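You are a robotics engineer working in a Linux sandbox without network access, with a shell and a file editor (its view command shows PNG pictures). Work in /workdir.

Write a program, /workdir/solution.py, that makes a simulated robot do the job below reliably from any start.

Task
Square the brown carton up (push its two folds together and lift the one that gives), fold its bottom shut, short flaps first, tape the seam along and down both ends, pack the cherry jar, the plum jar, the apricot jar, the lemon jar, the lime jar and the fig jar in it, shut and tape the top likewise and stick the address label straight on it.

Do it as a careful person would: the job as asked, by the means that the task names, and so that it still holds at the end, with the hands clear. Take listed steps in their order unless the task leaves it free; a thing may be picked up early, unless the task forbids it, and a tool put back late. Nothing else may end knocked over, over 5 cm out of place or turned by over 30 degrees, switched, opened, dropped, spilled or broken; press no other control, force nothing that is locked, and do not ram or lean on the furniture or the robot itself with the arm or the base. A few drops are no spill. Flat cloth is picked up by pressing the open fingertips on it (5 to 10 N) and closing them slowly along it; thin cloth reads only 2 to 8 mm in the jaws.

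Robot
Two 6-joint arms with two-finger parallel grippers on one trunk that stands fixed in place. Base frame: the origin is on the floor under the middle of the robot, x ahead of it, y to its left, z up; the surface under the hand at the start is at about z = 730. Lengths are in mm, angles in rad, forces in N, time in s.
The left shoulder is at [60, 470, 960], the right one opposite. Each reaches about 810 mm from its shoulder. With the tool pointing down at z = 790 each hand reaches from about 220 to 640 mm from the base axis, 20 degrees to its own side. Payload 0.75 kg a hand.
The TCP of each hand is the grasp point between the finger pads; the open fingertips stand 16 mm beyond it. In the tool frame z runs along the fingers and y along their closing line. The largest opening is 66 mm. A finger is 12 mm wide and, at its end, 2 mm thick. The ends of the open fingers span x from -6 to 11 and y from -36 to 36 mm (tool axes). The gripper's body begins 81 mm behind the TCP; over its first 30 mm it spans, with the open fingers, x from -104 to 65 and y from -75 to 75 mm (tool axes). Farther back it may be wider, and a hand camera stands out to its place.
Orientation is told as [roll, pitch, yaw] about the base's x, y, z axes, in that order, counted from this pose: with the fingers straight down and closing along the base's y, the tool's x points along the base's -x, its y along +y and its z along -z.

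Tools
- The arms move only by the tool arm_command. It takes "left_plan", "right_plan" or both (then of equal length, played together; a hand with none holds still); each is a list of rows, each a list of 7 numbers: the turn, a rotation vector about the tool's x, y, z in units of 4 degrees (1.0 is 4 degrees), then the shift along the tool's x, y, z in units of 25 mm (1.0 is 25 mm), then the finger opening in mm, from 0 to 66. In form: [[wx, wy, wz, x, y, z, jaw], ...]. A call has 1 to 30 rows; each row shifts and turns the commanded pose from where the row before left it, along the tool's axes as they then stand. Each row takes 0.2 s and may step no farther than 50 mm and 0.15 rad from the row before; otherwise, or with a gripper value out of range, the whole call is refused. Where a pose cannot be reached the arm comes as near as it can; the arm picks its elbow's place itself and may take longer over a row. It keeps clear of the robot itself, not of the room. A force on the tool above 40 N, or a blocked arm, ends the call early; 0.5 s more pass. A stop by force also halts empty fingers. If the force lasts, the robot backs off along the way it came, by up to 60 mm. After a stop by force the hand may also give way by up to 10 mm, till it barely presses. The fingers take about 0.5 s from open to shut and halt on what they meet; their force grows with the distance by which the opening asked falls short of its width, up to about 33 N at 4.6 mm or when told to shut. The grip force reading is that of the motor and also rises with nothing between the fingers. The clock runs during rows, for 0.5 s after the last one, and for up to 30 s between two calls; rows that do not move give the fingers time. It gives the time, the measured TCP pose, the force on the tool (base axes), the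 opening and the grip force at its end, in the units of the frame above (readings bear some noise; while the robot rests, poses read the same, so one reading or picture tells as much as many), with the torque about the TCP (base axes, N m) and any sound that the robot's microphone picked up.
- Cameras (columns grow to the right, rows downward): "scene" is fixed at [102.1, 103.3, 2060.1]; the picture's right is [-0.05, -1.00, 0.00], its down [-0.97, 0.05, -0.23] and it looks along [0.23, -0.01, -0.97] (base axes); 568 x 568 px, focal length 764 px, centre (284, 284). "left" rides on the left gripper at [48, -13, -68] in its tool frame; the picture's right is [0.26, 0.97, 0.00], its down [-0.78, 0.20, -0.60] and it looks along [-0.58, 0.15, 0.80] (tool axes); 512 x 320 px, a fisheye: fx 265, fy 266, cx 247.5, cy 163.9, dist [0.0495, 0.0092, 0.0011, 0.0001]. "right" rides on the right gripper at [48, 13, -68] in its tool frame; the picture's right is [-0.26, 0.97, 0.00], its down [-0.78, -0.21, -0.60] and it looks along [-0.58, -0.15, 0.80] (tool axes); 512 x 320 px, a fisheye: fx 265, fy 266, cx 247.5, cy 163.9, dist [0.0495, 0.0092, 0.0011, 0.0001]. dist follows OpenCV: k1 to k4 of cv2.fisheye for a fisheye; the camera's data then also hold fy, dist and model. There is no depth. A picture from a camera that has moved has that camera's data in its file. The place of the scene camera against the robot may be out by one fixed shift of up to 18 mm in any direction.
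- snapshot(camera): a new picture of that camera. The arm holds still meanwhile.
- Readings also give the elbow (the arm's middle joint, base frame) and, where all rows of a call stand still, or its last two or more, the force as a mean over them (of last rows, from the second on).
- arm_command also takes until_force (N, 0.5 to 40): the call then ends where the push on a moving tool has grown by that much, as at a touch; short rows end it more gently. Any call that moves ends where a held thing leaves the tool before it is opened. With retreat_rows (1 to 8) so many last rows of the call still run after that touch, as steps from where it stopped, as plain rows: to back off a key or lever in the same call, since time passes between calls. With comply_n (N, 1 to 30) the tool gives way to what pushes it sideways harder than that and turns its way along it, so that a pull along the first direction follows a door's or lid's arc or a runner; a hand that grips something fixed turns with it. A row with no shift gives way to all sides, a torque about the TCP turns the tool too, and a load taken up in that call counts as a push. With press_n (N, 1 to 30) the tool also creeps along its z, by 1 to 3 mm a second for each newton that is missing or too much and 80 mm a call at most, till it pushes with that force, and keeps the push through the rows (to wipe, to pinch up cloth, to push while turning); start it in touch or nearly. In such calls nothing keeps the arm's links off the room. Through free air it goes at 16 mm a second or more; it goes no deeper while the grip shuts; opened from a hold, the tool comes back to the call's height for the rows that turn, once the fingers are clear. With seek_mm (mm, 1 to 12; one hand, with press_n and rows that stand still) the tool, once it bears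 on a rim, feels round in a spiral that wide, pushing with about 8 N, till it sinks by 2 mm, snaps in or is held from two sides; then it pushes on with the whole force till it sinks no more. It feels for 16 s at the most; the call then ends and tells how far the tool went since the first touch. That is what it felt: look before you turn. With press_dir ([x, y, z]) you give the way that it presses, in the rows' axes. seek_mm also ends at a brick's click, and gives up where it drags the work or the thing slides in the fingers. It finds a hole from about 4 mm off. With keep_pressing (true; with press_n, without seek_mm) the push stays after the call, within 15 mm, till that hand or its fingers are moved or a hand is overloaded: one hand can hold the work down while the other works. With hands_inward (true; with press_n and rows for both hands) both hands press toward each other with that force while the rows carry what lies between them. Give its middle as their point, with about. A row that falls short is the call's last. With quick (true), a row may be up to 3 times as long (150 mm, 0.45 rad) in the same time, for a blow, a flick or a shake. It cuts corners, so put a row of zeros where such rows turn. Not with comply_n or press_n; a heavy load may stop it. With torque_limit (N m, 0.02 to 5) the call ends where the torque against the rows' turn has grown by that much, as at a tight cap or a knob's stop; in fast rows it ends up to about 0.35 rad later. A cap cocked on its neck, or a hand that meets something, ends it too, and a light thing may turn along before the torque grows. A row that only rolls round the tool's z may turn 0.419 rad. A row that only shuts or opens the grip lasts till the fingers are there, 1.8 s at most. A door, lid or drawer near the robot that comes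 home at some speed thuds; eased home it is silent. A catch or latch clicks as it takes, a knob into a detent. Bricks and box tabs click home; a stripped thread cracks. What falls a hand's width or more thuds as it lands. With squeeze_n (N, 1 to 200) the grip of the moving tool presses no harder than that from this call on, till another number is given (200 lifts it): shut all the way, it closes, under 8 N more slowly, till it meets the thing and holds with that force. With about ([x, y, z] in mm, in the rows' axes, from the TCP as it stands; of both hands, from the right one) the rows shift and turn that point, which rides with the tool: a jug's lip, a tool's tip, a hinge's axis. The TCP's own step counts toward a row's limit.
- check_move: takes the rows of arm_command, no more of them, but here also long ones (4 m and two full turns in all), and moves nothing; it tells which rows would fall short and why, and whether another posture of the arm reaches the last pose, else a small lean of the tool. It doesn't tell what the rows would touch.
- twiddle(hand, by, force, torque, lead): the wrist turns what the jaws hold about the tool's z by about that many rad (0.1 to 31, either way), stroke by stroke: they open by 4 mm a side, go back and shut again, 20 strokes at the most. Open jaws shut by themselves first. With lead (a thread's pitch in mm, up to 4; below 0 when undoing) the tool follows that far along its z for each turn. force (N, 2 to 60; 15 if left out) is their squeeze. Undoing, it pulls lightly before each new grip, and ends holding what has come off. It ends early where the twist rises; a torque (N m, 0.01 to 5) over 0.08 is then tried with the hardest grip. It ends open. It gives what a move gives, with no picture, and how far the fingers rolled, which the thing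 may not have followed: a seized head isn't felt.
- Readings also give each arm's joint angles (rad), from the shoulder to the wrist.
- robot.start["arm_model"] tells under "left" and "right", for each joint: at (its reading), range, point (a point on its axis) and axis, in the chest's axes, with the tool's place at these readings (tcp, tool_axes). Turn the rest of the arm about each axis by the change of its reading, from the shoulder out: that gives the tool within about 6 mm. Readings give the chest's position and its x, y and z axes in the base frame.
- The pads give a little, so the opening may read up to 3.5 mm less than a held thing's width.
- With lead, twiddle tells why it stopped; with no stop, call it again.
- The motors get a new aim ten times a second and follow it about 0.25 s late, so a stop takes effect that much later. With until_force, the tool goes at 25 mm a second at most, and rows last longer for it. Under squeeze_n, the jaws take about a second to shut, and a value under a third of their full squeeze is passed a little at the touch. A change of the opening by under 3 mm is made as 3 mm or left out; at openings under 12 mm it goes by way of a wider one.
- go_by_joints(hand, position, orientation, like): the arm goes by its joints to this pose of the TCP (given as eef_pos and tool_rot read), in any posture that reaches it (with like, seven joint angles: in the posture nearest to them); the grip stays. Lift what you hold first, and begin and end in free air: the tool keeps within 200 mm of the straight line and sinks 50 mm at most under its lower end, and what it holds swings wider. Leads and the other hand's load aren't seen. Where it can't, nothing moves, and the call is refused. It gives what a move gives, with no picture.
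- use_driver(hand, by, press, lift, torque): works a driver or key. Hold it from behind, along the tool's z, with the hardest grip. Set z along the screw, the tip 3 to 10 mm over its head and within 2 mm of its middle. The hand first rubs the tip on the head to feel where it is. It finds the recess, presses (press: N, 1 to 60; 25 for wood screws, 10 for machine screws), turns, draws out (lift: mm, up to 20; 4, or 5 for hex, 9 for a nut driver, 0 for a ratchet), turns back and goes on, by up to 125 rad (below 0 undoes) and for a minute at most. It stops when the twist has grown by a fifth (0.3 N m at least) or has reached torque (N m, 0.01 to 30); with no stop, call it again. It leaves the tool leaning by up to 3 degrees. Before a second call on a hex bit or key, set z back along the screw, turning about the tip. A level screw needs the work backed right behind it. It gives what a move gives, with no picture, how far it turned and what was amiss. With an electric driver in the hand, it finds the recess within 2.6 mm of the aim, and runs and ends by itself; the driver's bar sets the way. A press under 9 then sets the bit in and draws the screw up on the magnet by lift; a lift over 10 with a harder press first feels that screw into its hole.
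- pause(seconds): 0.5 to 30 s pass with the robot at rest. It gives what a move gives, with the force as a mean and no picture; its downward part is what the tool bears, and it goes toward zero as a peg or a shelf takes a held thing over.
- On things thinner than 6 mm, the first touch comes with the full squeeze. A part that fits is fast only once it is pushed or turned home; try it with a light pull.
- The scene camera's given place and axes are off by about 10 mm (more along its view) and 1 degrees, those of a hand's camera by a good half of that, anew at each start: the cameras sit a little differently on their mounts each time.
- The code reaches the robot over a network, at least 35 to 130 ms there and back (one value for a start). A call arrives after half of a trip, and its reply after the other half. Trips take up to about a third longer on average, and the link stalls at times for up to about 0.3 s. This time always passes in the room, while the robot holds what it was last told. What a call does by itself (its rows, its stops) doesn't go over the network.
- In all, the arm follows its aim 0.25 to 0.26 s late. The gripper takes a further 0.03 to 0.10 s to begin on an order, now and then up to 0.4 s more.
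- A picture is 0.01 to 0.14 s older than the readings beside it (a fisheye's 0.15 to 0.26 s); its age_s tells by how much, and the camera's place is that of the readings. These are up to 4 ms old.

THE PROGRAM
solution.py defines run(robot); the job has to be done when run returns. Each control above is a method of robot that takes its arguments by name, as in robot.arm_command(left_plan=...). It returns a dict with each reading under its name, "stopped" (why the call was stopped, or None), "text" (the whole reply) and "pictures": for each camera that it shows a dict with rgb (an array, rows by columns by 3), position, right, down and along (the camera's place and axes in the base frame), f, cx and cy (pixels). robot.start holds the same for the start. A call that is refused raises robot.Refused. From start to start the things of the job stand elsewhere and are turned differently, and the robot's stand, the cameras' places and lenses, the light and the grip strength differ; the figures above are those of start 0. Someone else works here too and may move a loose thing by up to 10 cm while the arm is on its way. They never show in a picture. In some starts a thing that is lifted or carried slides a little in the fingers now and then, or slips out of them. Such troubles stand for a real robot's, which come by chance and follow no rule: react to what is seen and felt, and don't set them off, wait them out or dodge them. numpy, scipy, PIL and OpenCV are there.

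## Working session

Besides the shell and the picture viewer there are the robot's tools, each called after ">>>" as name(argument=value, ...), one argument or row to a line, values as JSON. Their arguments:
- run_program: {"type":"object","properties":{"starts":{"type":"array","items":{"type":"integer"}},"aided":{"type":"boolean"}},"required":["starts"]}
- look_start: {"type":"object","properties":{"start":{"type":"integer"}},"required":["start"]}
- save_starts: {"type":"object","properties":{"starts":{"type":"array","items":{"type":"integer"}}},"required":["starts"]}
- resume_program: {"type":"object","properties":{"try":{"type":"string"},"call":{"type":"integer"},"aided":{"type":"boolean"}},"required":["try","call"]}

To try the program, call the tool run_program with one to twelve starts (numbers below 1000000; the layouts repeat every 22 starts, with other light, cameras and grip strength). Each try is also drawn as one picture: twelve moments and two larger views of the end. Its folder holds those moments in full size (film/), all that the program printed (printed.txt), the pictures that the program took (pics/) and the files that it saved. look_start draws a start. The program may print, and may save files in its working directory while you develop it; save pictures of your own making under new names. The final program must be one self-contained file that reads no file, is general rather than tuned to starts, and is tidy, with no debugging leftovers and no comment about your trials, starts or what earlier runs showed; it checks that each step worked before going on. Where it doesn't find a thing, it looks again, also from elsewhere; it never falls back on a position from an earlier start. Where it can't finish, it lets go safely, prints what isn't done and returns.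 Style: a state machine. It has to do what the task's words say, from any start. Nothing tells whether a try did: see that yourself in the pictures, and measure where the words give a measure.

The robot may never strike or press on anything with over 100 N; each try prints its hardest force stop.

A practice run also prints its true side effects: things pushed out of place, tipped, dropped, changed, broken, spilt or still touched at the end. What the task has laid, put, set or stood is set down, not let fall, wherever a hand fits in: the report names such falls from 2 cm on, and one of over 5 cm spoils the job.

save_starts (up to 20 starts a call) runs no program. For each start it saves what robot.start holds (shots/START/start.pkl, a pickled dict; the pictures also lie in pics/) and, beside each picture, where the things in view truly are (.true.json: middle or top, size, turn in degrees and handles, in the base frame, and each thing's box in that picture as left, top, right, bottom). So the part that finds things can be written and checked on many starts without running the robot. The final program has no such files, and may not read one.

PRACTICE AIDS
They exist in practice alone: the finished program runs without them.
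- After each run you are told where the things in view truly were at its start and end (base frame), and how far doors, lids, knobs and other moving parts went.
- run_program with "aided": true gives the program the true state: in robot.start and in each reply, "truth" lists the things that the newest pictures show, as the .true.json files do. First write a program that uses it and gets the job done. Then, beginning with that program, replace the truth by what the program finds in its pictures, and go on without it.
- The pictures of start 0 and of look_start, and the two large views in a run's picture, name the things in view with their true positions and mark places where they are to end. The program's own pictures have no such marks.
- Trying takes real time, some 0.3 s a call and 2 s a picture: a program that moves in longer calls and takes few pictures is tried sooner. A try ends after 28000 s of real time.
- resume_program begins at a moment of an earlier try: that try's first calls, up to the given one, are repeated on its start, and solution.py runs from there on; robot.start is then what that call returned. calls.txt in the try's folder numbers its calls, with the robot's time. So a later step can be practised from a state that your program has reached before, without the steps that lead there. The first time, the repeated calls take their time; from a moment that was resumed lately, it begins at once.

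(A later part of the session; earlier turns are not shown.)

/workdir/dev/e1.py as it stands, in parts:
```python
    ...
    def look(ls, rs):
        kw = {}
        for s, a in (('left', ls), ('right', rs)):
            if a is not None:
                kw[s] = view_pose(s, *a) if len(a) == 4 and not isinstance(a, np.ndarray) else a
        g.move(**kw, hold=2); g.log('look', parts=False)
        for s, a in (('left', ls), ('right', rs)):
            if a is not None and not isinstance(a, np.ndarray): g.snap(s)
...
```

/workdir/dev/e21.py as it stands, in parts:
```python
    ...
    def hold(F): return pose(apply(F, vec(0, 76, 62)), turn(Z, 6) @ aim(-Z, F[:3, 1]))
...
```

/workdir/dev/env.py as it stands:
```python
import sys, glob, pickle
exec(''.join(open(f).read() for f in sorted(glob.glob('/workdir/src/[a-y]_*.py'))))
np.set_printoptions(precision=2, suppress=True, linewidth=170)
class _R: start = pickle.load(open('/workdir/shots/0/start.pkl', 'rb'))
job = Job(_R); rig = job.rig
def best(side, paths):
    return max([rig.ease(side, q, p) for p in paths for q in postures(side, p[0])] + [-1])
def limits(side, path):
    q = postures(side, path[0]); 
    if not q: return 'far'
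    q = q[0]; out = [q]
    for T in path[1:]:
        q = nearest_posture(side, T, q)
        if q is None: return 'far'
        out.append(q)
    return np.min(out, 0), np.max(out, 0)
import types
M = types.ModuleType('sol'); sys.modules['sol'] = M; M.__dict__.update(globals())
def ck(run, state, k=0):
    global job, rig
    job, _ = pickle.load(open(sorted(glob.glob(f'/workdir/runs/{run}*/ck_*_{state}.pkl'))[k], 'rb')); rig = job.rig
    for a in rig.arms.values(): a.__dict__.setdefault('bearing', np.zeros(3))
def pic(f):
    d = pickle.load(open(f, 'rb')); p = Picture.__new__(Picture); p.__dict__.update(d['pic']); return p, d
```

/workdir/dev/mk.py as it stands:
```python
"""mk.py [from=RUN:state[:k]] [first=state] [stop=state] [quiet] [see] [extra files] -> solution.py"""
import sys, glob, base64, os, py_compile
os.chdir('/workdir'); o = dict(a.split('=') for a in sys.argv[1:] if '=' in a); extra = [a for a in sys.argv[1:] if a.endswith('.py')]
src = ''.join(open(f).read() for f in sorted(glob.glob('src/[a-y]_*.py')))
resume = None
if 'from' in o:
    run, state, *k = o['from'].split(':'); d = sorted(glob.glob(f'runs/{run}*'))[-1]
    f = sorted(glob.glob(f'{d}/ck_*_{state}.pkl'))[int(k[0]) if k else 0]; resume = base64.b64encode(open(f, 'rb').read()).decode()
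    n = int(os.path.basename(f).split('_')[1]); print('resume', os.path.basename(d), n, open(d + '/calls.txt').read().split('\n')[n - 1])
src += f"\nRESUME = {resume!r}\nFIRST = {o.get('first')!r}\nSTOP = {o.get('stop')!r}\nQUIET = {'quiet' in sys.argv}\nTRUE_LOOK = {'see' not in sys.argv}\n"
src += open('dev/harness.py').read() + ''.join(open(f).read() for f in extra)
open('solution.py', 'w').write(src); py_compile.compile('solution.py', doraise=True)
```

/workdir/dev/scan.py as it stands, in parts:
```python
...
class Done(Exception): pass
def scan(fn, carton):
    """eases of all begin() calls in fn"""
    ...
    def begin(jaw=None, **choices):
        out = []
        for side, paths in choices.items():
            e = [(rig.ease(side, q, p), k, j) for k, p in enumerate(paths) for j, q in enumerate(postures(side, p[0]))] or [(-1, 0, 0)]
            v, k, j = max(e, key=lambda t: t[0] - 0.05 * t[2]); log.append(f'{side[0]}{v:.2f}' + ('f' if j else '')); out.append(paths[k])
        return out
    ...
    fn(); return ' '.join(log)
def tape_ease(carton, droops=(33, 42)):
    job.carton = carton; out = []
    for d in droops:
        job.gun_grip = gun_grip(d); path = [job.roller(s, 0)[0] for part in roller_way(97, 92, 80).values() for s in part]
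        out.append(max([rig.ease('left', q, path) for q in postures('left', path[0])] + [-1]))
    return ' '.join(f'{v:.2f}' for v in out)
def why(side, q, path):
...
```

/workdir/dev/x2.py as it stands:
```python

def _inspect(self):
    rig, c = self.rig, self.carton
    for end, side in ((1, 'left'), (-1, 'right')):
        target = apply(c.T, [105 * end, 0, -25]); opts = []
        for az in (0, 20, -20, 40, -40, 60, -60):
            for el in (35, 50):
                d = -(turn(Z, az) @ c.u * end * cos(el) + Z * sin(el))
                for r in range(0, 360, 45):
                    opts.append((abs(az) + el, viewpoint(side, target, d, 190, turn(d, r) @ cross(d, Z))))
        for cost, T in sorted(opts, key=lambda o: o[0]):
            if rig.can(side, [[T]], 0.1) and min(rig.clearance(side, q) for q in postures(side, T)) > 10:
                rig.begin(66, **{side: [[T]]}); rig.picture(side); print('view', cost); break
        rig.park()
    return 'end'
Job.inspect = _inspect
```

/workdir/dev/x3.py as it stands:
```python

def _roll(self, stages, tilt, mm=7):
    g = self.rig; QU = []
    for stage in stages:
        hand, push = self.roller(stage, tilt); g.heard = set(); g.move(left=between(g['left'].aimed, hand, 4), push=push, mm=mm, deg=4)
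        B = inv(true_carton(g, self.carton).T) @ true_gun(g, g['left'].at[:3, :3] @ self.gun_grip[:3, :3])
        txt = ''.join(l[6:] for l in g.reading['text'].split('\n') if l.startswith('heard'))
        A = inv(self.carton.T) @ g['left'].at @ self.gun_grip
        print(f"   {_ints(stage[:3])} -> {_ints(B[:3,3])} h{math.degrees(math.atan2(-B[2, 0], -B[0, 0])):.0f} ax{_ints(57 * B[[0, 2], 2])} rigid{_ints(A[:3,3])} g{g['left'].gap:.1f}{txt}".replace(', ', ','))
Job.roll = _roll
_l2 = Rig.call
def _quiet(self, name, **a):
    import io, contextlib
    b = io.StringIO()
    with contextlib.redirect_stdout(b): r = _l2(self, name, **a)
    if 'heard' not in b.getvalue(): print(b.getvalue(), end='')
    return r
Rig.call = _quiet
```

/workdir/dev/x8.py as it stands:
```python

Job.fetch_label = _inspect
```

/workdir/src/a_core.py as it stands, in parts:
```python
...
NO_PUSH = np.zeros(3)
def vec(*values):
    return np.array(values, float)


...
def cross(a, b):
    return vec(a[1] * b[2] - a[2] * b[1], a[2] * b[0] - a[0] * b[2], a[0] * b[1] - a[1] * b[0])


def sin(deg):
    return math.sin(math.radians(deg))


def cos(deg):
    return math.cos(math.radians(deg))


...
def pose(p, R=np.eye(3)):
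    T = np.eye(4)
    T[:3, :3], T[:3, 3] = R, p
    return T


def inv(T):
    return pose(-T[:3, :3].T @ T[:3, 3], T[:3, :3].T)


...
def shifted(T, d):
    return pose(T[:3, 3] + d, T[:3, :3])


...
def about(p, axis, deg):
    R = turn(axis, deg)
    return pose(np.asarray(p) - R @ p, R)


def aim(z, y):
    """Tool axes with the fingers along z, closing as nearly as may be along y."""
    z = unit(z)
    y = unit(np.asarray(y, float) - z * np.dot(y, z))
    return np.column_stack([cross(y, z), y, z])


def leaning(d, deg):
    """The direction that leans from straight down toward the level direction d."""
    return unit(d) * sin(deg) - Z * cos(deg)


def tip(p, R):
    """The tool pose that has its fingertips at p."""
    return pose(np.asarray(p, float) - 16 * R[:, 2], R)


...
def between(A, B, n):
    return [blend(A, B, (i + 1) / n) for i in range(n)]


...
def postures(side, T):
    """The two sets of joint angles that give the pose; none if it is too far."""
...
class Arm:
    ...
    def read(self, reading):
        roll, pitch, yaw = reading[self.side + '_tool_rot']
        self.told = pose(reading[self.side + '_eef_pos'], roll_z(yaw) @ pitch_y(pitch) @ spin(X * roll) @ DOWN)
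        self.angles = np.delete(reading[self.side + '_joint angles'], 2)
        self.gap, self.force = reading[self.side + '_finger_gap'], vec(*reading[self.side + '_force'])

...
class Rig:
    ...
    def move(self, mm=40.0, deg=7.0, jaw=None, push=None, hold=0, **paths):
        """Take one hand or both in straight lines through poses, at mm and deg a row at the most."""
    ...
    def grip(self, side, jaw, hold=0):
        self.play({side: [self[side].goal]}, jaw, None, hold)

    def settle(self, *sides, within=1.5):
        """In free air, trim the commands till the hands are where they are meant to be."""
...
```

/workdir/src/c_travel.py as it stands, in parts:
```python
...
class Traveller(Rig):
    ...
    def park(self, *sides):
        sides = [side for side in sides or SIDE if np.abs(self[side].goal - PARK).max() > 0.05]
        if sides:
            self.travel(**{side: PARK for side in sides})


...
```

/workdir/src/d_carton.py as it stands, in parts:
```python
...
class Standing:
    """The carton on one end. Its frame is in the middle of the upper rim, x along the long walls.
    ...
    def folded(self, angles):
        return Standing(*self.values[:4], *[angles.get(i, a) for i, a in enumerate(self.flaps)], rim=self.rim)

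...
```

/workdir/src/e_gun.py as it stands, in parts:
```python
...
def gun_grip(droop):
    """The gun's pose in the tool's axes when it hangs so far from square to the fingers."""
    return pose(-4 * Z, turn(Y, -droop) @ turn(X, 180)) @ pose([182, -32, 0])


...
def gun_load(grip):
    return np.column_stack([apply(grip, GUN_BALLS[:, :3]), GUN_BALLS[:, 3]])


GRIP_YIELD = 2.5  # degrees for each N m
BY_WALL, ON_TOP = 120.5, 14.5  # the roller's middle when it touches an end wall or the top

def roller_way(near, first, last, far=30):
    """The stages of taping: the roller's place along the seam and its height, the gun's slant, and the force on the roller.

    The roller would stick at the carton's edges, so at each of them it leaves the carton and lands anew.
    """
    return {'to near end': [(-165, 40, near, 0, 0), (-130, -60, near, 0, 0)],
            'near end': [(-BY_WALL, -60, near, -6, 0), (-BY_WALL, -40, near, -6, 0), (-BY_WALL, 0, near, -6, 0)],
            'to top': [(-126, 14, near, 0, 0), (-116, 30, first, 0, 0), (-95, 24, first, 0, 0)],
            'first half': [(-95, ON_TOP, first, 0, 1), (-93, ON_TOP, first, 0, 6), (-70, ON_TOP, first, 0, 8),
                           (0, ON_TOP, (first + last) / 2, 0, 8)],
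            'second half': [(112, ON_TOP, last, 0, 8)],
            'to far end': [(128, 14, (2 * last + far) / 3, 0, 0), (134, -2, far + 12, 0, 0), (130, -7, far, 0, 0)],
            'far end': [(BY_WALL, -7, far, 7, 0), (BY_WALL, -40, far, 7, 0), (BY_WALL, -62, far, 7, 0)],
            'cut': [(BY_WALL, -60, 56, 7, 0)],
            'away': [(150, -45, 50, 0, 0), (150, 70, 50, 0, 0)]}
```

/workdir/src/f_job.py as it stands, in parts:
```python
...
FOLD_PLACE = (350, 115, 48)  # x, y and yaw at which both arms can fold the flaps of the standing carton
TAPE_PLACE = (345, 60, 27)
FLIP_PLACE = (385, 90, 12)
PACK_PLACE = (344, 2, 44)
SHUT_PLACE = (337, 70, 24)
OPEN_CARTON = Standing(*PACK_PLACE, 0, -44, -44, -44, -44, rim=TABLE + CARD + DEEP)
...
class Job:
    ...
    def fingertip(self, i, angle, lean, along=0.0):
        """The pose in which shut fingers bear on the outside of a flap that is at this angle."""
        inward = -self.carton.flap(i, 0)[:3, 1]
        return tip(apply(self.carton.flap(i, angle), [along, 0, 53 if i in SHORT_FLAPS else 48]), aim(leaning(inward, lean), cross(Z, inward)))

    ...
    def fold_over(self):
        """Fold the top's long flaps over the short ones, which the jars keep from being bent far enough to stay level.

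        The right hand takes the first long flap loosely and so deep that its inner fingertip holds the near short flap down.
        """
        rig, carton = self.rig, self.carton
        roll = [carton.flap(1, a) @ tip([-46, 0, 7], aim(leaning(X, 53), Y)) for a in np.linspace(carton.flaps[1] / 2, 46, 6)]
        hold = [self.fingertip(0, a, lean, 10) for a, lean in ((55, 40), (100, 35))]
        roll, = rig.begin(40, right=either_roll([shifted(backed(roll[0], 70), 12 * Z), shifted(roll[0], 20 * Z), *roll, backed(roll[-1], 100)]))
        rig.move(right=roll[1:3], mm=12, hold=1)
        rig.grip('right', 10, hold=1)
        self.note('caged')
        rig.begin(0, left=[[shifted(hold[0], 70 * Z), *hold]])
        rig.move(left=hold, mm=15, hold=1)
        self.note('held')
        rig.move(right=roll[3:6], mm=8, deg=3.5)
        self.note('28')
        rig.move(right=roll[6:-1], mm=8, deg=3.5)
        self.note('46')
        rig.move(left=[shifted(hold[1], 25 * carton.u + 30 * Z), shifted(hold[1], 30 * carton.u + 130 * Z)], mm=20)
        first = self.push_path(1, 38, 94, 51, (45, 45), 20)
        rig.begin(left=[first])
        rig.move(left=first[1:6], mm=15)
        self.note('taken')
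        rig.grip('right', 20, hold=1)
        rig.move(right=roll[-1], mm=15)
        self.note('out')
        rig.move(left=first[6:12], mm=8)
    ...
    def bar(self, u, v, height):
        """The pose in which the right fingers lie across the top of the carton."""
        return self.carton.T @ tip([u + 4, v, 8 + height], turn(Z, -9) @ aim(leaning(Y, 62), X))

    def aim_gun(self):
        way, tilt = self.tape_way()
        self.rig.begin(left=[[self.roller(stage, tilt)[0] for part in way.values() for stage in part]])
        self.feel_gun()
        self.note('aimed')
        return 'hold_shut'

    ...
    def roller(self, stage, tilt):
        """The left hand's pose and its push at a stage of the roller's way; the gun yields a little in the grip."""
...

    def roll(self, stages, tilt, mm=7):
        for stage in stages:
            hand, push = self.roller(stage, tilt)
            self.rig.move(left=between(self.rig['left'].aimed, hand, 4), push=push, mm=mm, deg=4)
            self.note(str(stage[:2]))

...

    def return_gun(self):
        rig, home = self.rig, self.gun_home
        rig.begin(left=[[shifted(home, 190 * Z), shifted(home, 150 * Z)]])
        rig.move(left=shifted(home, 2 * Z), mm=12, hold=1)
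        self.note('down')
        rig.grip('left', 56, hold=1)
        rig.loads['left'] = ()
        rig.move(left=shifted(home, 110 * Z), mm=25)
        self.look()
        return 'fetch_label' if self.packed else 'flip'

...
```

>>> resume_program(
  try="079_start0",
  call=579,
  aided=true,
)

```text
start 0: the program ran to its end; ended at 1065 s after 35 calls; force stops 0; side effects: pc carton left top is still touched; pc carton right top is still touched; pc carton front top is still touched; picture: runs/086_start0/film.png
truly, at the start (base frame, mm): cherry jar middle [352.0, -91.0, 753.0], turned 42.0 degrees; brown carton inside top [357.0, 255.0, 808.0], turned -90.0 degrees; plum jar middle [296.0, -181.0, 753.0], turned 144.0 degrees; apricot jar middle [512.0, -121.0, 753.0], turned -179.0 degrees; lemon jar middle [577.0, 97.0, 753.0], turned -28.0 degrees; lime jar middle [504.0, -38.0, 753.0], turned -81.0 degrees; fig jar middle [438.0, -191.0, 753.0], turned 176.0 degrees; address label middle [624.0, -114.0, 805.0], turned -76.0 degrees; brown carton back wall middle [406.0, 105.0, 741.0], turned to 178.0 degrees (shut 90.0, open 0.0); brown carton back bottom flap middle [312.0, 105.0, 741.0], turned to 0.0 degrees (shut 90.0, open 0.0); brown carton right wall middle [406.0, 75.0, 734.0], turned to 2.0 degrees (shut 90.0, open 0.0); brown carton right bottom flap middle [316.0, 75.0, 734.0], turned to -0.0 degrees (shut 90.0, open 0.0); brown carton back top flap middle [500.0, 105.0, 741.0], turned to 0.0 degrees (shut 90.0, open 0.0); brown carton left wall middle [407.0, 285.0, 738.0], turned to 2.0 degrees (shut 90.0, open 0.0); brown carton front bottom flap middle [313.0, 255.0, 732.0], turned to 0.0 degrees (shut 90.0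, open 0.0); brown carton left bottom flap middle [317.0, 285.0, 738.0], turned to 0.0 degrees (shut 90.0, open 0.0)
truly, at the end (base frame, mm): brown carton middle [299.0, 138.0, 788.0], turned 31.0 degrees; cherry jar middle [325.0, 98.0, 757.0], turned 96.0 degrees; brown carton inside top [339.0, 72.0, 738.0], turned 31.0 degrees; plum jar middle [353.0, 51.0, 756.0], turned -43.0 degrees; lemon jar middle [406.0, 76.0, 760.0], turned 48.0 degrees; address label middle [624.0, -114.0, 805.0], turned -76.0 degrees; brown carton right top flap middle [399.0, 108.0, 829.0], turned to 105.2 degrees (shut 90.0, open 0.0); brown carton front top flap middle [309.0, 121.0, 876.0], turned to 31.5 degrees (shut 90.0, open 0.0); brown carton left top flap middle [280.0, 36.0, 841.0], turned to 87.8 degrees (shut 90.0, open 0.0); brown carton back wall middle [379.0, 7.0, 787.0], turned to 90.3 degrees (shut 90.0, open 0.0); brown carton back top flap middle [393.0, -15.0, 871.0], turned to -42.3 degrees (shut 90.0, open 0.0); brown carton left wall middle [248.0, 17.0, 787.0], turned to 89.7 degrees (shut 90.0, open 0.0); brown carton right bottom flap middle [398.0, 108.0, 735.0], turned to 89.7 degrees (shut 90.0, open 0.0); brown carton back bottom flap middle [359.0, 39.0, 732.0], turned to 90.0 degrees (shut 90.0, open 0.0); brown carton front bottom flap middle [319.0, 105.0, 732.0], turned to 90.0 degrees (shut 90.0, open 0.0); label feeder middle [649.0, -108.0, 767.0], turned -76.0 degrees
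truly, parts that move: brown carton back wall turns from 90 (shut) to 0 (open) degrees: 178 at the start, 90.3 to 178 on the way, 90.3 at the end; brown carton back bottom flap turns from 90 (shut) to 0 (open) degrees: 0 at the start, 0 to 90 on the way, 90 at the end; brown carton right wall turns from 90 (shut) to 0 (open) degrees: 2 at the start, 2 to 89.7 on the way, 89.7 at the end; brown carton right bottom flap turns from 90 (shut) to 0 (open) degrees: -0 at the start, -0 to 89.8 on the way, 89.7 at the end; brown carton back top flap turns from 90 (shut) to 0 (open) degrees: 0 at the start, -42.3 to 0 on the way, -42.3 at the end; brown carton left wall turns from 90 (shut) to 0 (open) degrees: 2 at the start, 2 to 89.7 on the way, 89.7 at the end; brown carton front bottom flap turns from 90 (shut) to 0 (open) degrees: 0 at the start, 0 to 90 on the way, 90 at the end; brown carton left bottom flap turns from 90 (shut) to 0 (open) degrees: 0 at the start, 0 to 89.8 on the way, 89.7 at the end
fold_short @579
  [1000] pair L e[0,1,-8] 1d F[3,-1,2] g0 R e[0,-1,0] 0d F[0,1,2] g0 S[343,-4,42,0,-43,-40,-46,-42] t[-0.0,0.01,843.44]
  [1009] pair L e[-9,-4,-3] 1d F[-3,-1,11] g0 R e[12,6,10] 2d F[3,0,4] g0 S[352,5,42,0,134,-40,136,-42] t[-0.0,-0.0,843.41]
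  [1012] pair L e[0,2,-13] 1d F[1,-1,-2] g0 R e[3,0,3] 1d F[4,5,-2] g0 S[352,5,42,0,80,-40,79,-42] t[-0.0,-0.0,843.13]
  [1014] pair L e[0,1,-13] 1d F[0,0,-4] g0 R e[1,3,6] 1d F[1,0,-4] g0 S[352,5,42,0,78,-40,79,-42] t[-0.0,-0.0,843.13]
  [1018] look S[352,5,42,0,78,-40,79,-42] t[-0.0,-0.0,843.38]
raise_long @590
  [1025] pinched L e[0,-2,-2] 1d F[-4,6,2] g2 S[352,5,42,0,78,-38,79,-42] t[0.0,0.0,843.45]
  [1038] look S[339,65,23,0,78,-5,79,-42] t[0.0,0.0,843.34]
fold_over @599
  [1051] caged R e[0,-1,2] 1d F[-1,-4,3] g10 S[339,64,22,0,78,-5,85,-42] t[0.0,0.0,843.41]
  [1060] held L e[1,-2,2] 1d F[11,-8,1] g0 R e[0,-1,0] 1d F[0,-2,3] g10 S[339,65,23,0,108,-5,86,-42] t[-0.0,-0.0,843.2]
  [1063] 28 L e[0,-3,1] 0d F[9,-9,-1] g0 R e[-4,0,2] 0d F[-1,6,-2] g10 S[341,68,26,0,107,15,86,-42] t[-0.0,-0.0,843.2]
  [1065] 46 L e[0,-3,1] 0d F[8,-7,-1] g0 R e[-7,0,3] 1d F[-1,3,-4] g10 S[341,76,31,0,105,31,88,-42] t[-0.0,0.0,843.18]
TROUBLE the left hand cannot reach [429.  91. 975.] [1349, 398]
  [1065] at L e[0,-3,1] 0d F[8,-7,-1] g0 R e[-7,0,3] 1d F[-1,3,-4] g10 S[341,76,31,0,105,31,88,-42] t[-0.0,0.0,843.18]
```

```bash
cd /workdir; python3 - <<'E'
s=open('src/f_job.py').read()
s=s.replace('''        hold = [self.fingertip(0, a, lean, 10) for a, lean in ((55, 40), (100, 35))]
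''','''        hold = [self.fingertip(0, a, 25, 10) for a in (60, 100)]
        above = shifted(hold[1], 115 * Z - 10 * carton.u)
''').replace('''        rig.begin(0, left=[[shifted(hold[0], 70 * Z), *hold]])
        rig.move(left=hold, mm=15, hold=1)
        self.note('held')
        rig.move(right=roll[3:6]''','''        rig.begin(0, left=[[above, *hold]])
        rig.move(left=hold, mm=15, hold=1)
        self.note('held')
        rig.move(right=roll[3:6]''').replace("rig.move(left=[shifted(hold[1], 25 * carton.u + 30 * Z), shifted(hold[1], 30 * carton.u + 130 * Z)], mm=20)","rig.move(left=above, mm=20)")
s=s.replace("np.linspace(carton.flaps[1] / 2, 46, 6)]","np.linspace(carton.flaps[1] / 2, 48, 6)]").replace("@ tip([-46, 0, 7], aim(leaning(X, 53), Y))","@ tip([-46, 0, 5], aim(leaning(X, 53), Y))")
open('src/f_job.py','w').write(s)
E
cat > /tmp/t1.py <<'E'
exec(open('/workdir/dev/scan.py').read())
ck('086','fold_over')
for p in ((339,65,23),(349,55,23),(330,80,20),(345,70,28)): print(scan(job.fold_over,Standing(*p,0,78,-5,78,-42,rim=845)))
E
timeout 300 python3 /tmp/t1.py;python3 dev/mk.py from=086:fold_over dev/x2.py dev/x8.py
```

```text
r0.12f l0.35 l0.35 r0.35
r0.12f l0.32 l0.35 r0.35
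r0.12f l0.35 l0.35 r0.35
r0.11f l0.35 l0.29 r0.35
resume 086_start0 599 599 1038.2 s snapshot
```

>>> resume_program(
  try="086_start0",
  call=599,
  aided=true,
)

```text
start 0: the program ran to its end; ended at 1149 s after 56 calls; force stops 0; side effects: pc gun is still touched; picture: runs/087_start0/film.png
truly, at the start (base frame, mm): cherry jar middle [352.0, -91.0, 753.0], turned 42.0 degrees; brown carton inside top [357.0, 255.0, 808.0], turned -90.0 degrees; plum jar middle [296.0, -181.0, 753.0], turned 144.0 degrees; apricot jar middle [512.0, -121.0, 753.0], turned -179.0 degrees; lemon jar middle [577.0, 97.0, 753.0], turned -28.0 degrees; lime jar middle [504.0, -38.0, 753.0], turned -81.0 degrees; fig jar middle [438.0, -191.0, 753.0], turned 176.0 degrees; address label middle [624.0, -114.0, 805.0], turned -76.0 degrees; brown carton back wall middle [406.0, 105.0, 741.0], turned to 178.0 degrees (shut 90.0, open 0.0); brown carton back bottom flap middle [312.0, 105.0, 741.0], turned to 0.0 degrees (shut 90.0, open 0.0); brown carton right wall middle [406.0, 75.0, 734.0], turned to 2.0 degrees (shut 90.0, open 0.0); brown carton right bottom flap middle [316.0, 75.0, 734.0], turned to -0.0 degrees (shut 90.0, open 0.0); brown carton back top flap middle [500.0, 105.0, 741.0], turned to 0.0 degrees (shut 90.0, open 0.0); brown carton left wall middle [407.0, 285.0, 738.0], turned to 2.0 degrees (shut 90.0, open 0.0); brown carton front bottom flap middle [313.0, 255.0, 732.0], turned to 0.0 degrees (shut 90.0, open 0.0); brown carton left bottom flap middle [317.0, 285.0, 738.0], turned to 0.0 degrees (shut 90.0, open 0.0)
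truly, at the end (base frame, mm): brown carton middle [309.0, 124.0, 787.0], turned 24.0 degrees; plum jar middle [351.0, 32.0, 756.0], turned -50.0 degrees; lemon jar middle [407.0, 52.0, 760.0], turned 41.0 degrees; address label middle [624.0, -114.0, 805.0], turned -76.0 degrees; red tape gun middle [430.0, 497.0, 947.0], turned 7.0 degrees; growing cup middle [295.0, -335.0, 752.0], turned -90.0 degrees; chives name plate middle [280.0, -435.0, 754.0], turned -90.0 degrees; growing cup middle [385.0, -335.0, 752.0], turned -90.0 degrees; thyme name plate middle [280.0, -510.0, 754.0], turned -90.0 degrees; label rack middle [280.0, -510.0, 738.0], turned -90.0 degrees; growing cup middle [475.0, -335.0, 752.0], turned -90.0 degrees; basil name plate middle [280.0, -585.0, 754.0], turned -90.0 degrees; planter trough middle [396.0, -540.0, 761.0], turned -90.0 degrees; brown carton front top flap middle [321.0, 96.0, 866.0], turned to 53.0 degrees (shut 90.0, open 0.0); carton leaflet middle [743.0, 306.0, 863.0], turned -84.0 degrees; brown carton right top flap middle [403.0, 82.0, 841.0], turned to 87.2 degrees (shut 90.0, open 0.0)
truly, parts that move: brown carton back wall turns from 90 (shut) to 0 (open) degrees: 178 at the start, 90.3 to 178 on the way, 90.3 at the end; brown carton back bottom flap turns from 90 (shut) to 0 (open) degrees: 0 at the start, 0 to 90.1 on the way, 90 at the end; brown carton right wall turns from 90 (shut) to 0 (open) degrees: 2 at the start, 2 to 89.7 on the way, 89.7 at the end; brown carton right bottom flap turns from 90 (shut) to 0 (open) degrees: -0 at the start, -0 to 89.8 on the way, 89.7 at the end; brown carton back top flap turns from 90 (shut) to 0 (open) degrees: 0 at the start, -42.3 to 90.3 on the way, 51 at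 the end; brown carton left wall turns from 90 (shut) to 0 (open) degrees: 2 at the start, 2 to 89.7 on the way, 89.7 at the end; brown carton front bottom flap turns from 90 (shut) to 0 (open) degrees: 0 at the start, 0 to 90 on the way, 90 at the end; brown carton left bottom flap turns from 90 (shut) to 0 (open) degrees: 0 at the start, 0 to 89.8 on the way, 89.7 at the end
fold_over @599
  [1051] caged R e[2,-1,3] 0d F[0,-1,2] g10 S[339,64,22,0,78,-5,86,-42] t[0.0,0.0,843.41]
  [1061] held L e[2,3,7] 1d F[2,-1,4] g0 R e[2,-1,2] 0d F[0,-2,1] g10 S[339,65,23,0,100,-5,88,-42] t[-0.0,-0.0,843.2]
  [1063] 28 L e[1,3,7] 1d F[2,-1,3] g0 R e[-3,-1,3] 1d F[-1,8,-2] g10 S[339,64,23,0,101,18,89,-42] t[-0.0,-0.0,843.2]
  [1065] 46 L e[0,3,6] 1d F[2,0,4] g0 R e[-3,-3,6] 0d F[-2,2,0] g10 S[339,63,23,0,102,36,88,-42] t[-0.0,-0.01,843.82]
  [1074] taken L e[4,3,1] 1d F[-5,7,4] g0 R e[-1,-3,4] 0d F[-1,0,-1] g10 S[340,63,22,0,85,37,88,-42] t[0.0,-0.01,843.49]
  [1077] out L e[4,1,2] 1d F[-4,5,3] g0 R e[-1,-4,3] 0d F[1,5,-3] g20 S[342,57,24,0,85,34,85,-42] t[-0.0,-0.01,843.25]
  [1080] pinned L e[4,-3,9] 1d F[-2,0,27] g0 R e[-2,-5,3] 0d F[1,5,-2] g20 S[342,58,24,0,90,90,90,-42] t[-0.0,0.0,843.32]
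  [1099] both L e[3,-4,9] 1d F[-1,0,24] g0 R e[3,5,14] 2d F[0,0,12] g0 S[342,57,24,0,90,90,90,90] t[0.0,0.0,843.34]
  [1108] look S[342,58,24,0,87,53,87,51] t[0.0,-0.0,843.0]
fetch_gun @634
  gun [576, 462, 759] 5
  gun [576, 462, 759] 5
  [1141] pinched L e[1,-1,0] 1d F[-2,-1,4] g22 S[342,58,24,0,87,53,87,51] t[0.0,-0.0,843.0]
  grip [145, 36, 107] [-1, -4, 1]
aim_gun @654
TROUBLE the left hand has no way to work at [ 163.  -45. 1063.] [1452, 801, 742]
  [1148] at L e[1,-2,-3] 1d F[1,1,-10] g22 S[342,58,24,0,87,53,87,51] t[0.0,-0.0,843.0] roller[383,277,92] h176 ax[4,57]
```

```bash
cd /workdir; cat > /tmp/t1.py <<'E'
exec(open('/workdir/dev/scan.py').read())
ck('087','aim_gun')
rig.loads['left']=gun_load(gun_grip(40))
c=Standing(342,58,24,0,87,53,87,51,rim=845); job.carton=c
print(job.gun_grip[:3,3], gun_grip(39)[:3,3])
path=[job.roller(s,0)[0] for part in roller_way(97,92,80).values() for s in part]
print([why('left',q,path) for q in postures('left',path[0])])
for rim in (845,917):
 for x,y in ((330,60),(345,60),(360,60),(330,85),(345,85),(345,40)):
  print(rim,x,y,' | '.join(f"{yaw}: {tape_ease(Standing(x,y,yaw,0,87,53,87,51,rim=rim),(37,43))} {scan(job.hold_shut,Standing(x,y,yaw,0,87,53,87,51,rim=rim))}" for yaw in (20,26,32,38)))
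E
timeout 500 python3 /tmp/t1.py
```

```text
[144.97  36.19 106.95] [141.44  32.   110.54]
['q1=0.15 stand=-0.03', 'q1=0.15 q3=-1.39 q5=-1.10 stand=-0.03']
845 330 60 20: -0.21 -0.26 r0.35 | 26: -0.21 -0.21 r0.32 | 32: -0.14 -0.21 r0.25 | 38: -0.02 -0.12 r0.18
845 345 60 20: -0.17 -1.00 r0.34 | 26: -0.09 -0.15 r0.28 | 32: -0.00 -0.07 r0.21 | 38: 0.01 0.00 r0.12
845 360 60 20: -1.00 -1.00 r0.30 | 26: 0.00 -0.00 r0.24 | 32: 0.01 0.01 r0.16 | 38: 0.06 0.04 r0.06
845 330 85 20: -0.21 -0.26 r0.31 | 26: -0.21 -0.21 r0.25 | 32: -0.14 -0.21 r0.17 | 38: -0.02 -0.12 r0.07
845 345 85 20: -0.17 -1.00 r0.27 | 26: -0.09 -0.15 r0.21 | 32: -0.00 -0.07 r0.12 | 38: 0.01 0.00 r-1.00
845 345 40 20: -0.17 -1.00 r0.35 | 26: -0.09 -0.15 r0.33 | 32: -0.00 -0.07 r0.27 | 38: 0.01 0.00 r0.20
917 330 60 20: -0.07 -1.00 r0.35 | 26: 0.15 0.09 r0.35 | 32: 0.21 0.14 r0.35 | 38: 0.26 0.21 r0.28
917 345 60 20: -1.00 -1.00 r0.35 | 26: 0.24 -1.00 r0.35 | 32: 0.29 0.24 r0.32 | 38: 0.35 0.30 r0.09
917 360 60 20: -1.00 -1.00 r0.35 | 26: 0.09 -1.00 r0.35 | 32: 0.35 0.28 r0.21 | 38: 0.35 0.35 r-1.00
917 330 85 20: 0.10 -1.00 r0.35 | 26: 0.16 0.09 r0.35 | 32: 0.21 0.14 r0.24 | 38: 0.27 0.21 r-1.00
917 345 85 20: -1.00 -1.00 r0.35 | 26: 0.24 0.03 r0.31 | 32: 0.29 0.24 r0.00 | 38: 0.35 0.30 r-1.00
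917 345 40 20: -1.00 -1.00 r0.35 | 26: 0.24 -1.00 r0.35 | 32: 0.29 0.24 r0.35 | 38: 0.35 0.29 r0.30
```

```bash
cd /workdir; cat > /tmp/t1.py <<'E'
exec(open('/workdir/dev/scan.py').read())
ck('087','aim_gun')
rig.loads['left']=gun_load(gun_grip(40))
def tw(c,d):
    job.carton=c; job.gun_grip=gun_grip(d)
    path=[job.roller(s,0)[0] for part in roller_way(97,92,80).values() for s in part]
    q=postures('left',path[0])
    return why('left',q[0],path) if q else 'far0'
for x,y,yaw in ((360,60,26),(370,60,30),(370,40,30),(380,40,34),(375,25,36),(365,25,38),(385,60,32),(380,20,32)):
    c=Standing(x,y,yaw,0,87,53,87,51,rim=845)
    print(x,y,yaw,'|',tw(c,37),'|',tw(c,43),'|',scan(job.hold_shut,c),'|',scan(job.fold_over,c.folded({0:78,1:-3,2:78,3:-43})))
E
timeout 500 python3 /tmp/t1.py
```

```text
360 60 26 | q1=0.18 stand=-0.02 | q1=0.08 q2=0.15 stand=-0.02 | r0.24 | r0.14f l0.33 l0.35 r0.35
370 60 30 | q1=0.24 stand=0.04 | q1=0.17 stand=0.02 | r0.15 | r0.20f l0.33 l0.26 r0.32
370 40 30 | q1=0.23 stand=0.04 | q1=0.15 stand=0.02 | r0.22 | r0.20f l0.16 l0.20 r0.35
380 40 34 | q1=0.29 stand=0.15 | q1=0.23 stand=0.12 | r0.12 | r0.29f l0.18 l0.08 r0.29
375 25 36 | stand=0.15 | q1=0.29 stand=0.11 | r0.17 | r0.26f l0.16 l-0.05 r0.32
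365 25 38 | stand=0.11 | stand=0.08 | r0.17 | r0.20f l0.33 l-0.05 r0.32
385 60 32 | q1=0.23 stand=0.16 | q1=0.16 stand=0.13 | r0.05 | r0.32f l0.25 l0.22 r0.25
380 20 32 | q1=0.22 stand=0.12 | q1=0.14 stand=0.10 | r0.22 | r0.29f l-1.00 l0.10 r0.35
```

```bash
cd /workdir; ls runs/087_start0/pics; python3 - <<'E'
from PIL import Image
import glob
fs=sorted(glob.glob('/workdir/runs/087_start0/pics/*.png'))
ims=[Image.open(f).convert('RGB').point(lambda v:255*(v/255)**0.7) for f in fs if 'left' in f][:3]
sc=Image.open(fs[-1]).convert('RGB').point(lambda v:255*(v/255)**0.7)
W=Image.new('RGB',(1536,1000))
W.paste(ims[0].resize((768,480)),(0,0)); W.paste(ims[1].resize((768,480)),(768,0)); W.paste(ims[2].resize((768,480)),(0,480)); W.paste(sc.crop((0,100,384,360)).resize((768,520)),(768,480))
W.save('v/a.png')
E
```

```text
674_scene.json
674_scene.png
710_scene.json
710_scene.png
713_scene.json
713_scene.png
715_left.json
715_left.png
721_left.json
721_left.png
730_left.json
730_left.png
731_scene.json
731_scene.png
```

View /workdir/v/a.png

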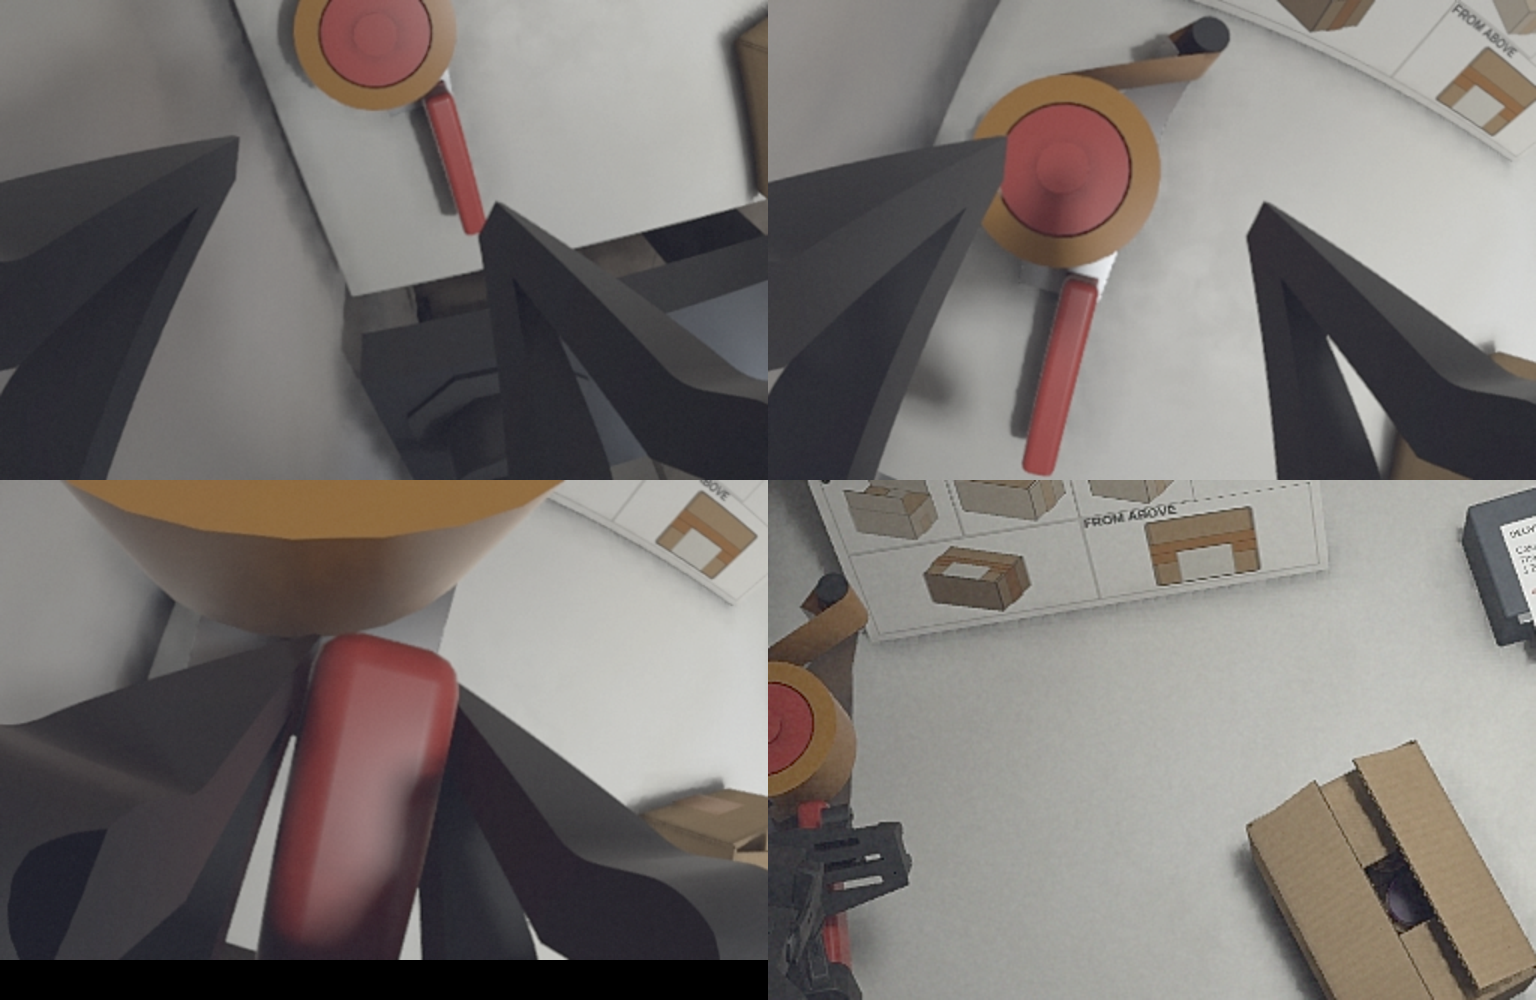

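```bash
cd /workdir; python3 - <<'E'
s=open('src/e_gun.py').read()
a=s.index("def roller_way(")
s=s[:a].rstrip('\n')+'''
# The stages of taping: the roller's place along the seam and its height, the gun's slant, and the force on the roller.
# The roller would stick at the carton's edges, so at each of them it leaves the carton and lands anew.
ROLLER_WAY = {'to near end': [(-160, 40, 95, 0, 0), (-129, -55, 95, 0, 0)],
              'near end': [(-BY_WALL, -55, 95, -6, 0), (-BY_WALL, -30, 95, -6, 0), (-BY_WALL, 0, 95, -6, 0)],
              'to top': [(-126, 14, 95, 0, 0), (-116, 30, 92, 0, 0), (-95, 24, 92, 0, 0)],
              'first half': [(-95, ON_TOP, 92, 0, 1), (-93, ON_TOP, 92, 0, 6), (-70, ON_TOP, 92, 0, 8), (0, ON_TOP, 86, 0, 8)],
              'second half': [(56, ON_TOP, 83, 0, 8), (112, ON_TOP, 80, 0, 8)],
              'to far end': [(128, 16, 64, 0, 0), (134, 2, 42, 0, 0), (130, -2, 30, 0, 0)],
              'far end': [(BY_WALL, -2, 30, 7, 0), (BY_WALL, -35, 30, 7, 0), (BY_WALL, -60, 30, 7, 0)],
              'cut': [(BY_WALL, -58, 56, 7, 0)],
              'away': [(150, -45, 50, 0, 0), (150, 70, 50, 0, 0)]}
'''
open('src/e_gun.py','w').write(s)
s=open('src/f_job.py').read()
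a=s.index("    def aim_gun(self):"); b=s.index("    def return_gun(self):")
s=s[:a]+'''    def roller(self, stage):
        """The left hand's pose and its push at a stage of the roller's way; the gun yields a little in the grip."""
        u, height, slant, along, up = stage
        force, back = vec(along, 0, up), -vec(cos(slant), 0, sin(slant))
        gun = pose([u, 0, height], aim(Y, cross(Y, back)))
        hand = gun @ inv(self.gun_grip)
        torque = cross(gun[:3, 3] - hand[:3, 3], force)[1] / 1000
        return self.carton.T @ about(hand[:3, 3], Y, -GRIP_YIELD * torque) @ hand, -self.carton.T[:3, :3] @ force

    def aim_gun(self):
        self.rig.begin(left=[[self.roller(stage)[0] for part in ROLLER_WAY.values() for stage in part]])
        self.feel_gun()
        self.note('aimed')
        return 'hold_shut'

    def hold_shut(self):
        rig = self.rig
        path = [self.bar(50, 38, 85), self.bar(50, 38, 55), self.bar(50, 24, 0)]
        rig.begin(30, right=[path])
        rig.move(right=path[1], mm=20)
        rig.move(right=path[2], mm=8, push=-10 * Z)
        rig.move(right=[path[2]] * 3, push=-22 * Z, hold=1)
        self.note('held')
        return 'tape'

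    def roll(self, stages, mm):
        for stage in stages:
            hand, push = self.roller(stage)
            self.rig.move(left=between(self.rig['left'].aimed, hand, 4), push=push, mm=mm, deg=4)
            self.note(str(stage[:2]))

    def tape(self):
        rig = self.rig
        self.look(park=False)
        rig['left'].bearing = self.gun_grip[:3, 3]
        for part, stages in ROLLER_WAY.items():
            if part == 'second half':
                rig.move(right=self.bar(50, 24, 18), mm=10, push=NO_PUSH)
                rig.move(right=[self.bar(50, -50, 18), self.bar(0, -50, 18)], mm=20)
                rig.move(right=self.bar(0, -50, 0), mm=6, push=-22 * Z, hold=1)
            free = not any(stages[-1][3:])
            self.roll(stages, 16 if free else 7)
            if free and part != 'away':
                self.feel_gun()
                self.roll(stages[-1:], 16)
                rig.settle('left')
        rig['left'].bearing = np.zeros(3)
        rig.move(right=self.bar(0, -50, 70), mm=15, push=NO_PUSH)
        rig.park('right')
        self.look(park=False)
        return 'return_gun'

'''+s[b:]
s=s.replace("SHUT_PLACE = (337, 70, 24)","SHUT_PLACE = (368, 50, 30)").replace("TAPE_PLACE = (345, 60, 27)","TAPE_PLACE = (347, 56, 30)")
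open('src/f_job.py','w').write(s)
s=open('dev/scan.py').read()
s=s.replace("job.roller(s, 0)[0] for part in roller_way(97, 92, 80).values()","job.roller(s)[0] for part in ROLLER_WAY.values()").replace("job.gun_grip = gun_grip(d);","job.gun_grip = gun_grip(d); rig.loads['left'] = gun_load(job.gun_grip);").replace("    return ' '.join(f'{v:.2f}' for v in out)","    rig.loads['left'] = ()\n    return ' '.join(f'{v:.2f}' for v in out)").replace("droops=(33, 42)","droops=(37, 43)")
open('dev/scan.py','w').write(s)
s=open('dev/x3.py').read()
s=s.replace("stages, tilt, mm=7","stages, mm").replace("self.roller(stage, tilt)","self.roller(stage)")
open('dev/x3.py','w').write(s)
E
cat > /tmp/t1.py <<'E'
exec(open('/workdir/dev/scan.py').read())
ck('087','fetch_gun')
for d in ((0,0,0),(3,5,6),(0,-8,-4),(8,0,-3),(-8,0,3)):
    c=Standing(*(np.array(SHUT_PLACE)+d),0,87,53,87,51,rim=845); b=Standing(*(np.array(TAPE_PLACE)+d),0,85,31,85,31,rim=917)
    print(d,tape_ease(c),scan(job.hold_shut,c),'|',scan(job.fold_over,c.folded({0:78,1:-3,2:78,3:-43})),'||',tape_ease(b),scan(job.hold_shut,b),scan(job.press_long,b))
c=Standing(352,5,42,0,78,-42,78,-44,rim=845); print(scan(job.raise_long,c))
E
timeout 500 python3 /tmp/t1.py; python3 dev/mk.py from=086:raise_long dev/x2.py dev/x8.py dev/x3.py
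```

```text
(0, 0, 0) 0.10 0.11 r0.19 | r0.19f l0.29 l0.22 r0.35 || 0.31 0.28 r0.35 l0.10 r0.35
(3, 5, 6) 0.16 0.17 r0.07 | r0.23f l0.35 l0.02 r0.25 || 0.35 0.35 r0.12 l-0.07 r0.21
(0, -8, -4) 0.09 -1.00 r0.26 | r0.18f l0.02 l0.34 r0.35 || 0.26 -1.00 r0.35 l0.25 r0.35
(8, 0, -3) 0.11 -1.00 r0.21 | r0.24f l0.06 l0.35 r0.35 || 0.26 -1.00 r0.35 l0.26 r0.35
(-8, 0, 3) 0.10 0.10 r0.18 | r0.15f l0.35 l0.09 r0.34 || 0.30 0.30 r0.34 l-0.06 r0.35
l0.34
resume 086_start0 590 590 1017.8 s snapshot
```

>>> resume_program(
  try="086_start0",
  call=590,
  aided=true,
)

```text
start 0: the program ran to its end; ended at 1229 s after 120 calls; force stops 0; side effects: pc carton back top is still touched; pc gun is still touched; picture: runs/088_start0/film.png
truly, at the start (base frame, mm): cherry jar middle [352.0, -91.0, 753.0], turned 42.0 degrees; brown carton inside top [357.0, 255.0, 808.0], turned -90.0 degrees; plum jar middle [296.0, -181.0, 753.0], turned 144.0 degrees; apricot jar middle [512.0, -121.0, 753.0], turned -179.0 degrees; lemon jar middle [577.0, 97.0, 753.0], turned -28.0 degrees; lime jar middle [504.0, -38.0, 753.0], turned -81.0 degrees; fig jar middle [438.0, -191.0, 753.0], turned 176.0 degrees; address label middle [624.0, -114.0, 805.0], turned -76.0 degrees; brown carton back wall middle [406.0, 105.0, 741.0], turned to 178.0 degrees (shut 90.0, open 0.0); brown carton back bottom flap middle [312.0, 105.0, 741.0], turned to 0.0 degrees (shut 90.0, open 0.0); brown carton right wall middle [406.0, 75.0, 734.0], turned to 2.0 degrees (shut 90.0, open 0.0); brown carton right bottom flap middle [316.0, 75.0, 734.0], turned to -0.0 degrees (shut 90.0, open 0.0); brown carton back top flap middle [500.0, 105.0, 741.0], turned to 0.0 degrees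 (shut 90.0, open 0.0); brown carton left wall middle [407.0, 285.0, 738.0], turned to 2.0 degrees (shut 90.0, open 0.0); brown carton front bottom flap middle [313.0, 255.0, 732.0], turned to 0.0 degrees (shut 90.0, open 0.0); brown carton left bottom flap middle [317.0, 285.0, 738.0], turned to 0.0 degrees (shut 90.0, open 0.0)
truly, at the end (base frame, mm): brown carton middle [331.0, 102.0, 787.0], turned 29.0 degrees; address label middle [624.0, -114.0, 805.0], turned -76.0 degrees; brown carton back top flap middle [387.0, 1.0, 843.0], turned to 90.3 degrees (shut 90.0, open 0.0); red tape gun middle [566.0, 141.0, 917.0], turned -152.0 degrees; brown carton back wall middle [405.0, -32.0, 787.0], turned to 90.3 degrees (shut 90.0, open 0.0); brown carton right top flap middle [428.0, 68.0, 839.0], turned to 90.0 degrees (shut 90.0, open 0.0); brown carton left top flap middle [308.0, 2.0, 839.0], turned to 90.0 degrees (shut 90.0, open 0.0); brown carton front top flap middle [349.0, 69.0, 843.0], turned to 90.3 degrees (shut 90.0, open 0.0); brown carton right wall middle [462.0, 87.0, 787.0], turned to 89.7 degrees (shut 90.0, open 0.0); brown carton left wall middle [274.0, -16.0, 787.0], turned to 89.7 degrees (shut 90.0, open 0.0); carton leaflet middle [743.0, 306.0, 863.0], turned -84.0 degrees; label feeder middle [649.0, -108.0, 767.0], turned -76.0 degrees; growing cup middle [385.0, -335.0, 752.0], turned -90.0 degrees; growing cup middle [475.0, -335.0, 752.0], turned -90.0 degrees; growing cup middle [295.0, -335.0, 752.0], turned -90.0 degrees
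truly, parts that move: brown carton back wall turns from 90 (shut) to 0 (open) degrees: 178 at the start, 90.3 to 178 on the way, 90.3 at the end; brown carton back bottom flap turns from 90 (shut) to 0 (open) degrees: 0 at the start, 0 to 90.1 on the way, 90 at the end; brown carton right wall turns from 90 (shut) to 0 (open) degrees: 2 at the start, 2 to 89.7 on the way, 89.7 at the end; brown carton right bottom flap turns from 90 (shut) to 0 (open) degrees: -0 at the start, -0 to 89.8 on the way, 89.7 at the end; brown carton back top flap turns from 90 (shut) to 0 (open) degrees: 0 at the start, -42.3 to 90.3 on the way, 90.3 at the end; brown carton left wall turns from 90 (shut) to 0 (open) degrees: 2 at the start, 2 to 89.7 on the way, 89.7 at the end; brown carton front bottom flap turns from 90 (shut) to 0 (open) degrees: 0 at the start, 0 to 90 on the way, 90 at the end; brown carton left bottom flap turns from 90 (shut) to 0 (open) degrees: 0 at the start, 0 to 89.8 on the way, 89.7 at the end
,-42] t[-0.0,0.0,843.31]
  [1104] both L e[4,-4,9] 1d F[-2,1,22] g0 R e[1,4,15] 1d F[0,0,12] g0 S[370,39,29,0,90,90,90,90] t[0.0,0.0,843.32]
  [1112] look S[369,47,28,0,87,51,87,51]
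fetch_gun @638
  gun [576, 462, 759] 5
  gun [576, 462, 759] 5
  [1145] pinched L e[-2,3,-1] 1d F[-2,1,3] g22 S[369,47,28,0,87,51,87,51]
  grip [141, 35, 115] [-1, -7, 1]
aim_gun @657
  grip [137, 35, 113] [-1, -7, 1]
  [1162] aimed L e[-1,0,1] 1d F[2,-8,-3] g22 S[369,38,29,0,87,53,87,51] t[0.0,0.0,842.91] roller[-157,8,45] h95 ax[0,0]
hold_shut @662
  [1173] held L e[-1,2,2] 1d F[1,-5,-4] g22 R e[-3,3,-5] 1d F[2,4,23] g30 S[370,39,29,0,90,90,90,87] t[-0.0,0.01,843.1] roller[-156,10,47] h95 ax[0,0]
tape @669
  [1173] look S[370,39,29,0,90,90,90,87] t[-0.0,0.01,843.1]
   [-160,40,95] -> [-159,0,46] h95 ax[0,-1] rigid[-160,1,46] g21.6
   [-129,-55,95] -> [-127,-1,-49] h95 ax[0,-1] rigid[-127,0,-48] g21.6
  grip [138, 37, 115] [-1, -7, 1]
   [-129,-55,95] -> [-126,-2,-46] h95 ax[0,-1] rigid[-125,-1,-47] g21.6
   [-120,-55,95] -> [-119,-2,-53] h95 ax[-1,0] rigid[-114,-1,-53] g22.0 rip
   [-120,-30,95] -> [-120,0,-37] h95 ax[0,0] rigid[-113,3,-36] g22.0 rip
   [-120,0,95] -> [-121,-1,-6] h94 ax[-1,0] rigid[-112,2,-5] g22.0 rip
   [-126,14,95] -> [-128,-1,7] h94 ax[0,0] rigid[-122,1,8] g22.0
   [-116,30,92] -> [-120,0,25] h91 ax[0,0] rigid[-115,3,25] g22.0
   [-95,24,92] -> [-100,0,18] h90 ax[0,0] rigid[-95,3,18] g22.0
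  grip [136, 32, 117] [0, -8, 0]
   [-95,24,92] -> [-97,2,23] h92 ax[0,0] rigid[-97,1,23] g22.0
   [-95,14,92] -> [-90,2,14] h93 ax[0,0] rigid[-91,1,13] g22.0
   [-93,14,92] -> [-89,3,12] h93 ax[0,0] rigid[-93,3,11] g21.6 rip
   [-70,14,92] -> [-67,0,11] h93 ax[0,0] rigid[-71,1,10] g21.6 rip
   [0,14,86] -> [2,2,12] h87 ax[0,1] rigid[-2,3,10] g21.6 rip,rip
   [56,14,83] -> [63,2,11] h85 ax[0,1] rigid[57,3,11] g21.6 rip,rip
   [112,14,80] -> [123,10,-4] h82 ax[0,3] rigid[118,12,-5] g21.6 rip
   [128,16,64] -> [141,5,11] h67 ax[0,1] rigid[134,5,12] g21.6
   [134,2,42] -> [147,3,-10] h45 ax[-1,2] rigid[141,4,-6] g21.6
   [130,-2,30] -> [142,1,-14] h33 ax[-1,2] rigid[137,2,-10] g21.6
  grip [134, 39, 117] [-1, -8, 1]
   [130,-2,30] -> [138,2,-13] h31 ax[-1,2] rigid[137,2,-14] g21.6
TROUBLE a move was cut short: stopped in row 4 (left hand): the arm was blocked; the commanded pose is now the measured one [1485, 1781, 404, 428]
  [1229] at L e[0,0,1] 0d F[-11,2,-3] g22 R e[-4,2,-4] 0d F[-1,-1,3] g30 S[370,39,29,0,90,90,90,90] t[-0.0,0.0,842.98] roller[125,2,-43] h29 ax[0,2]
```

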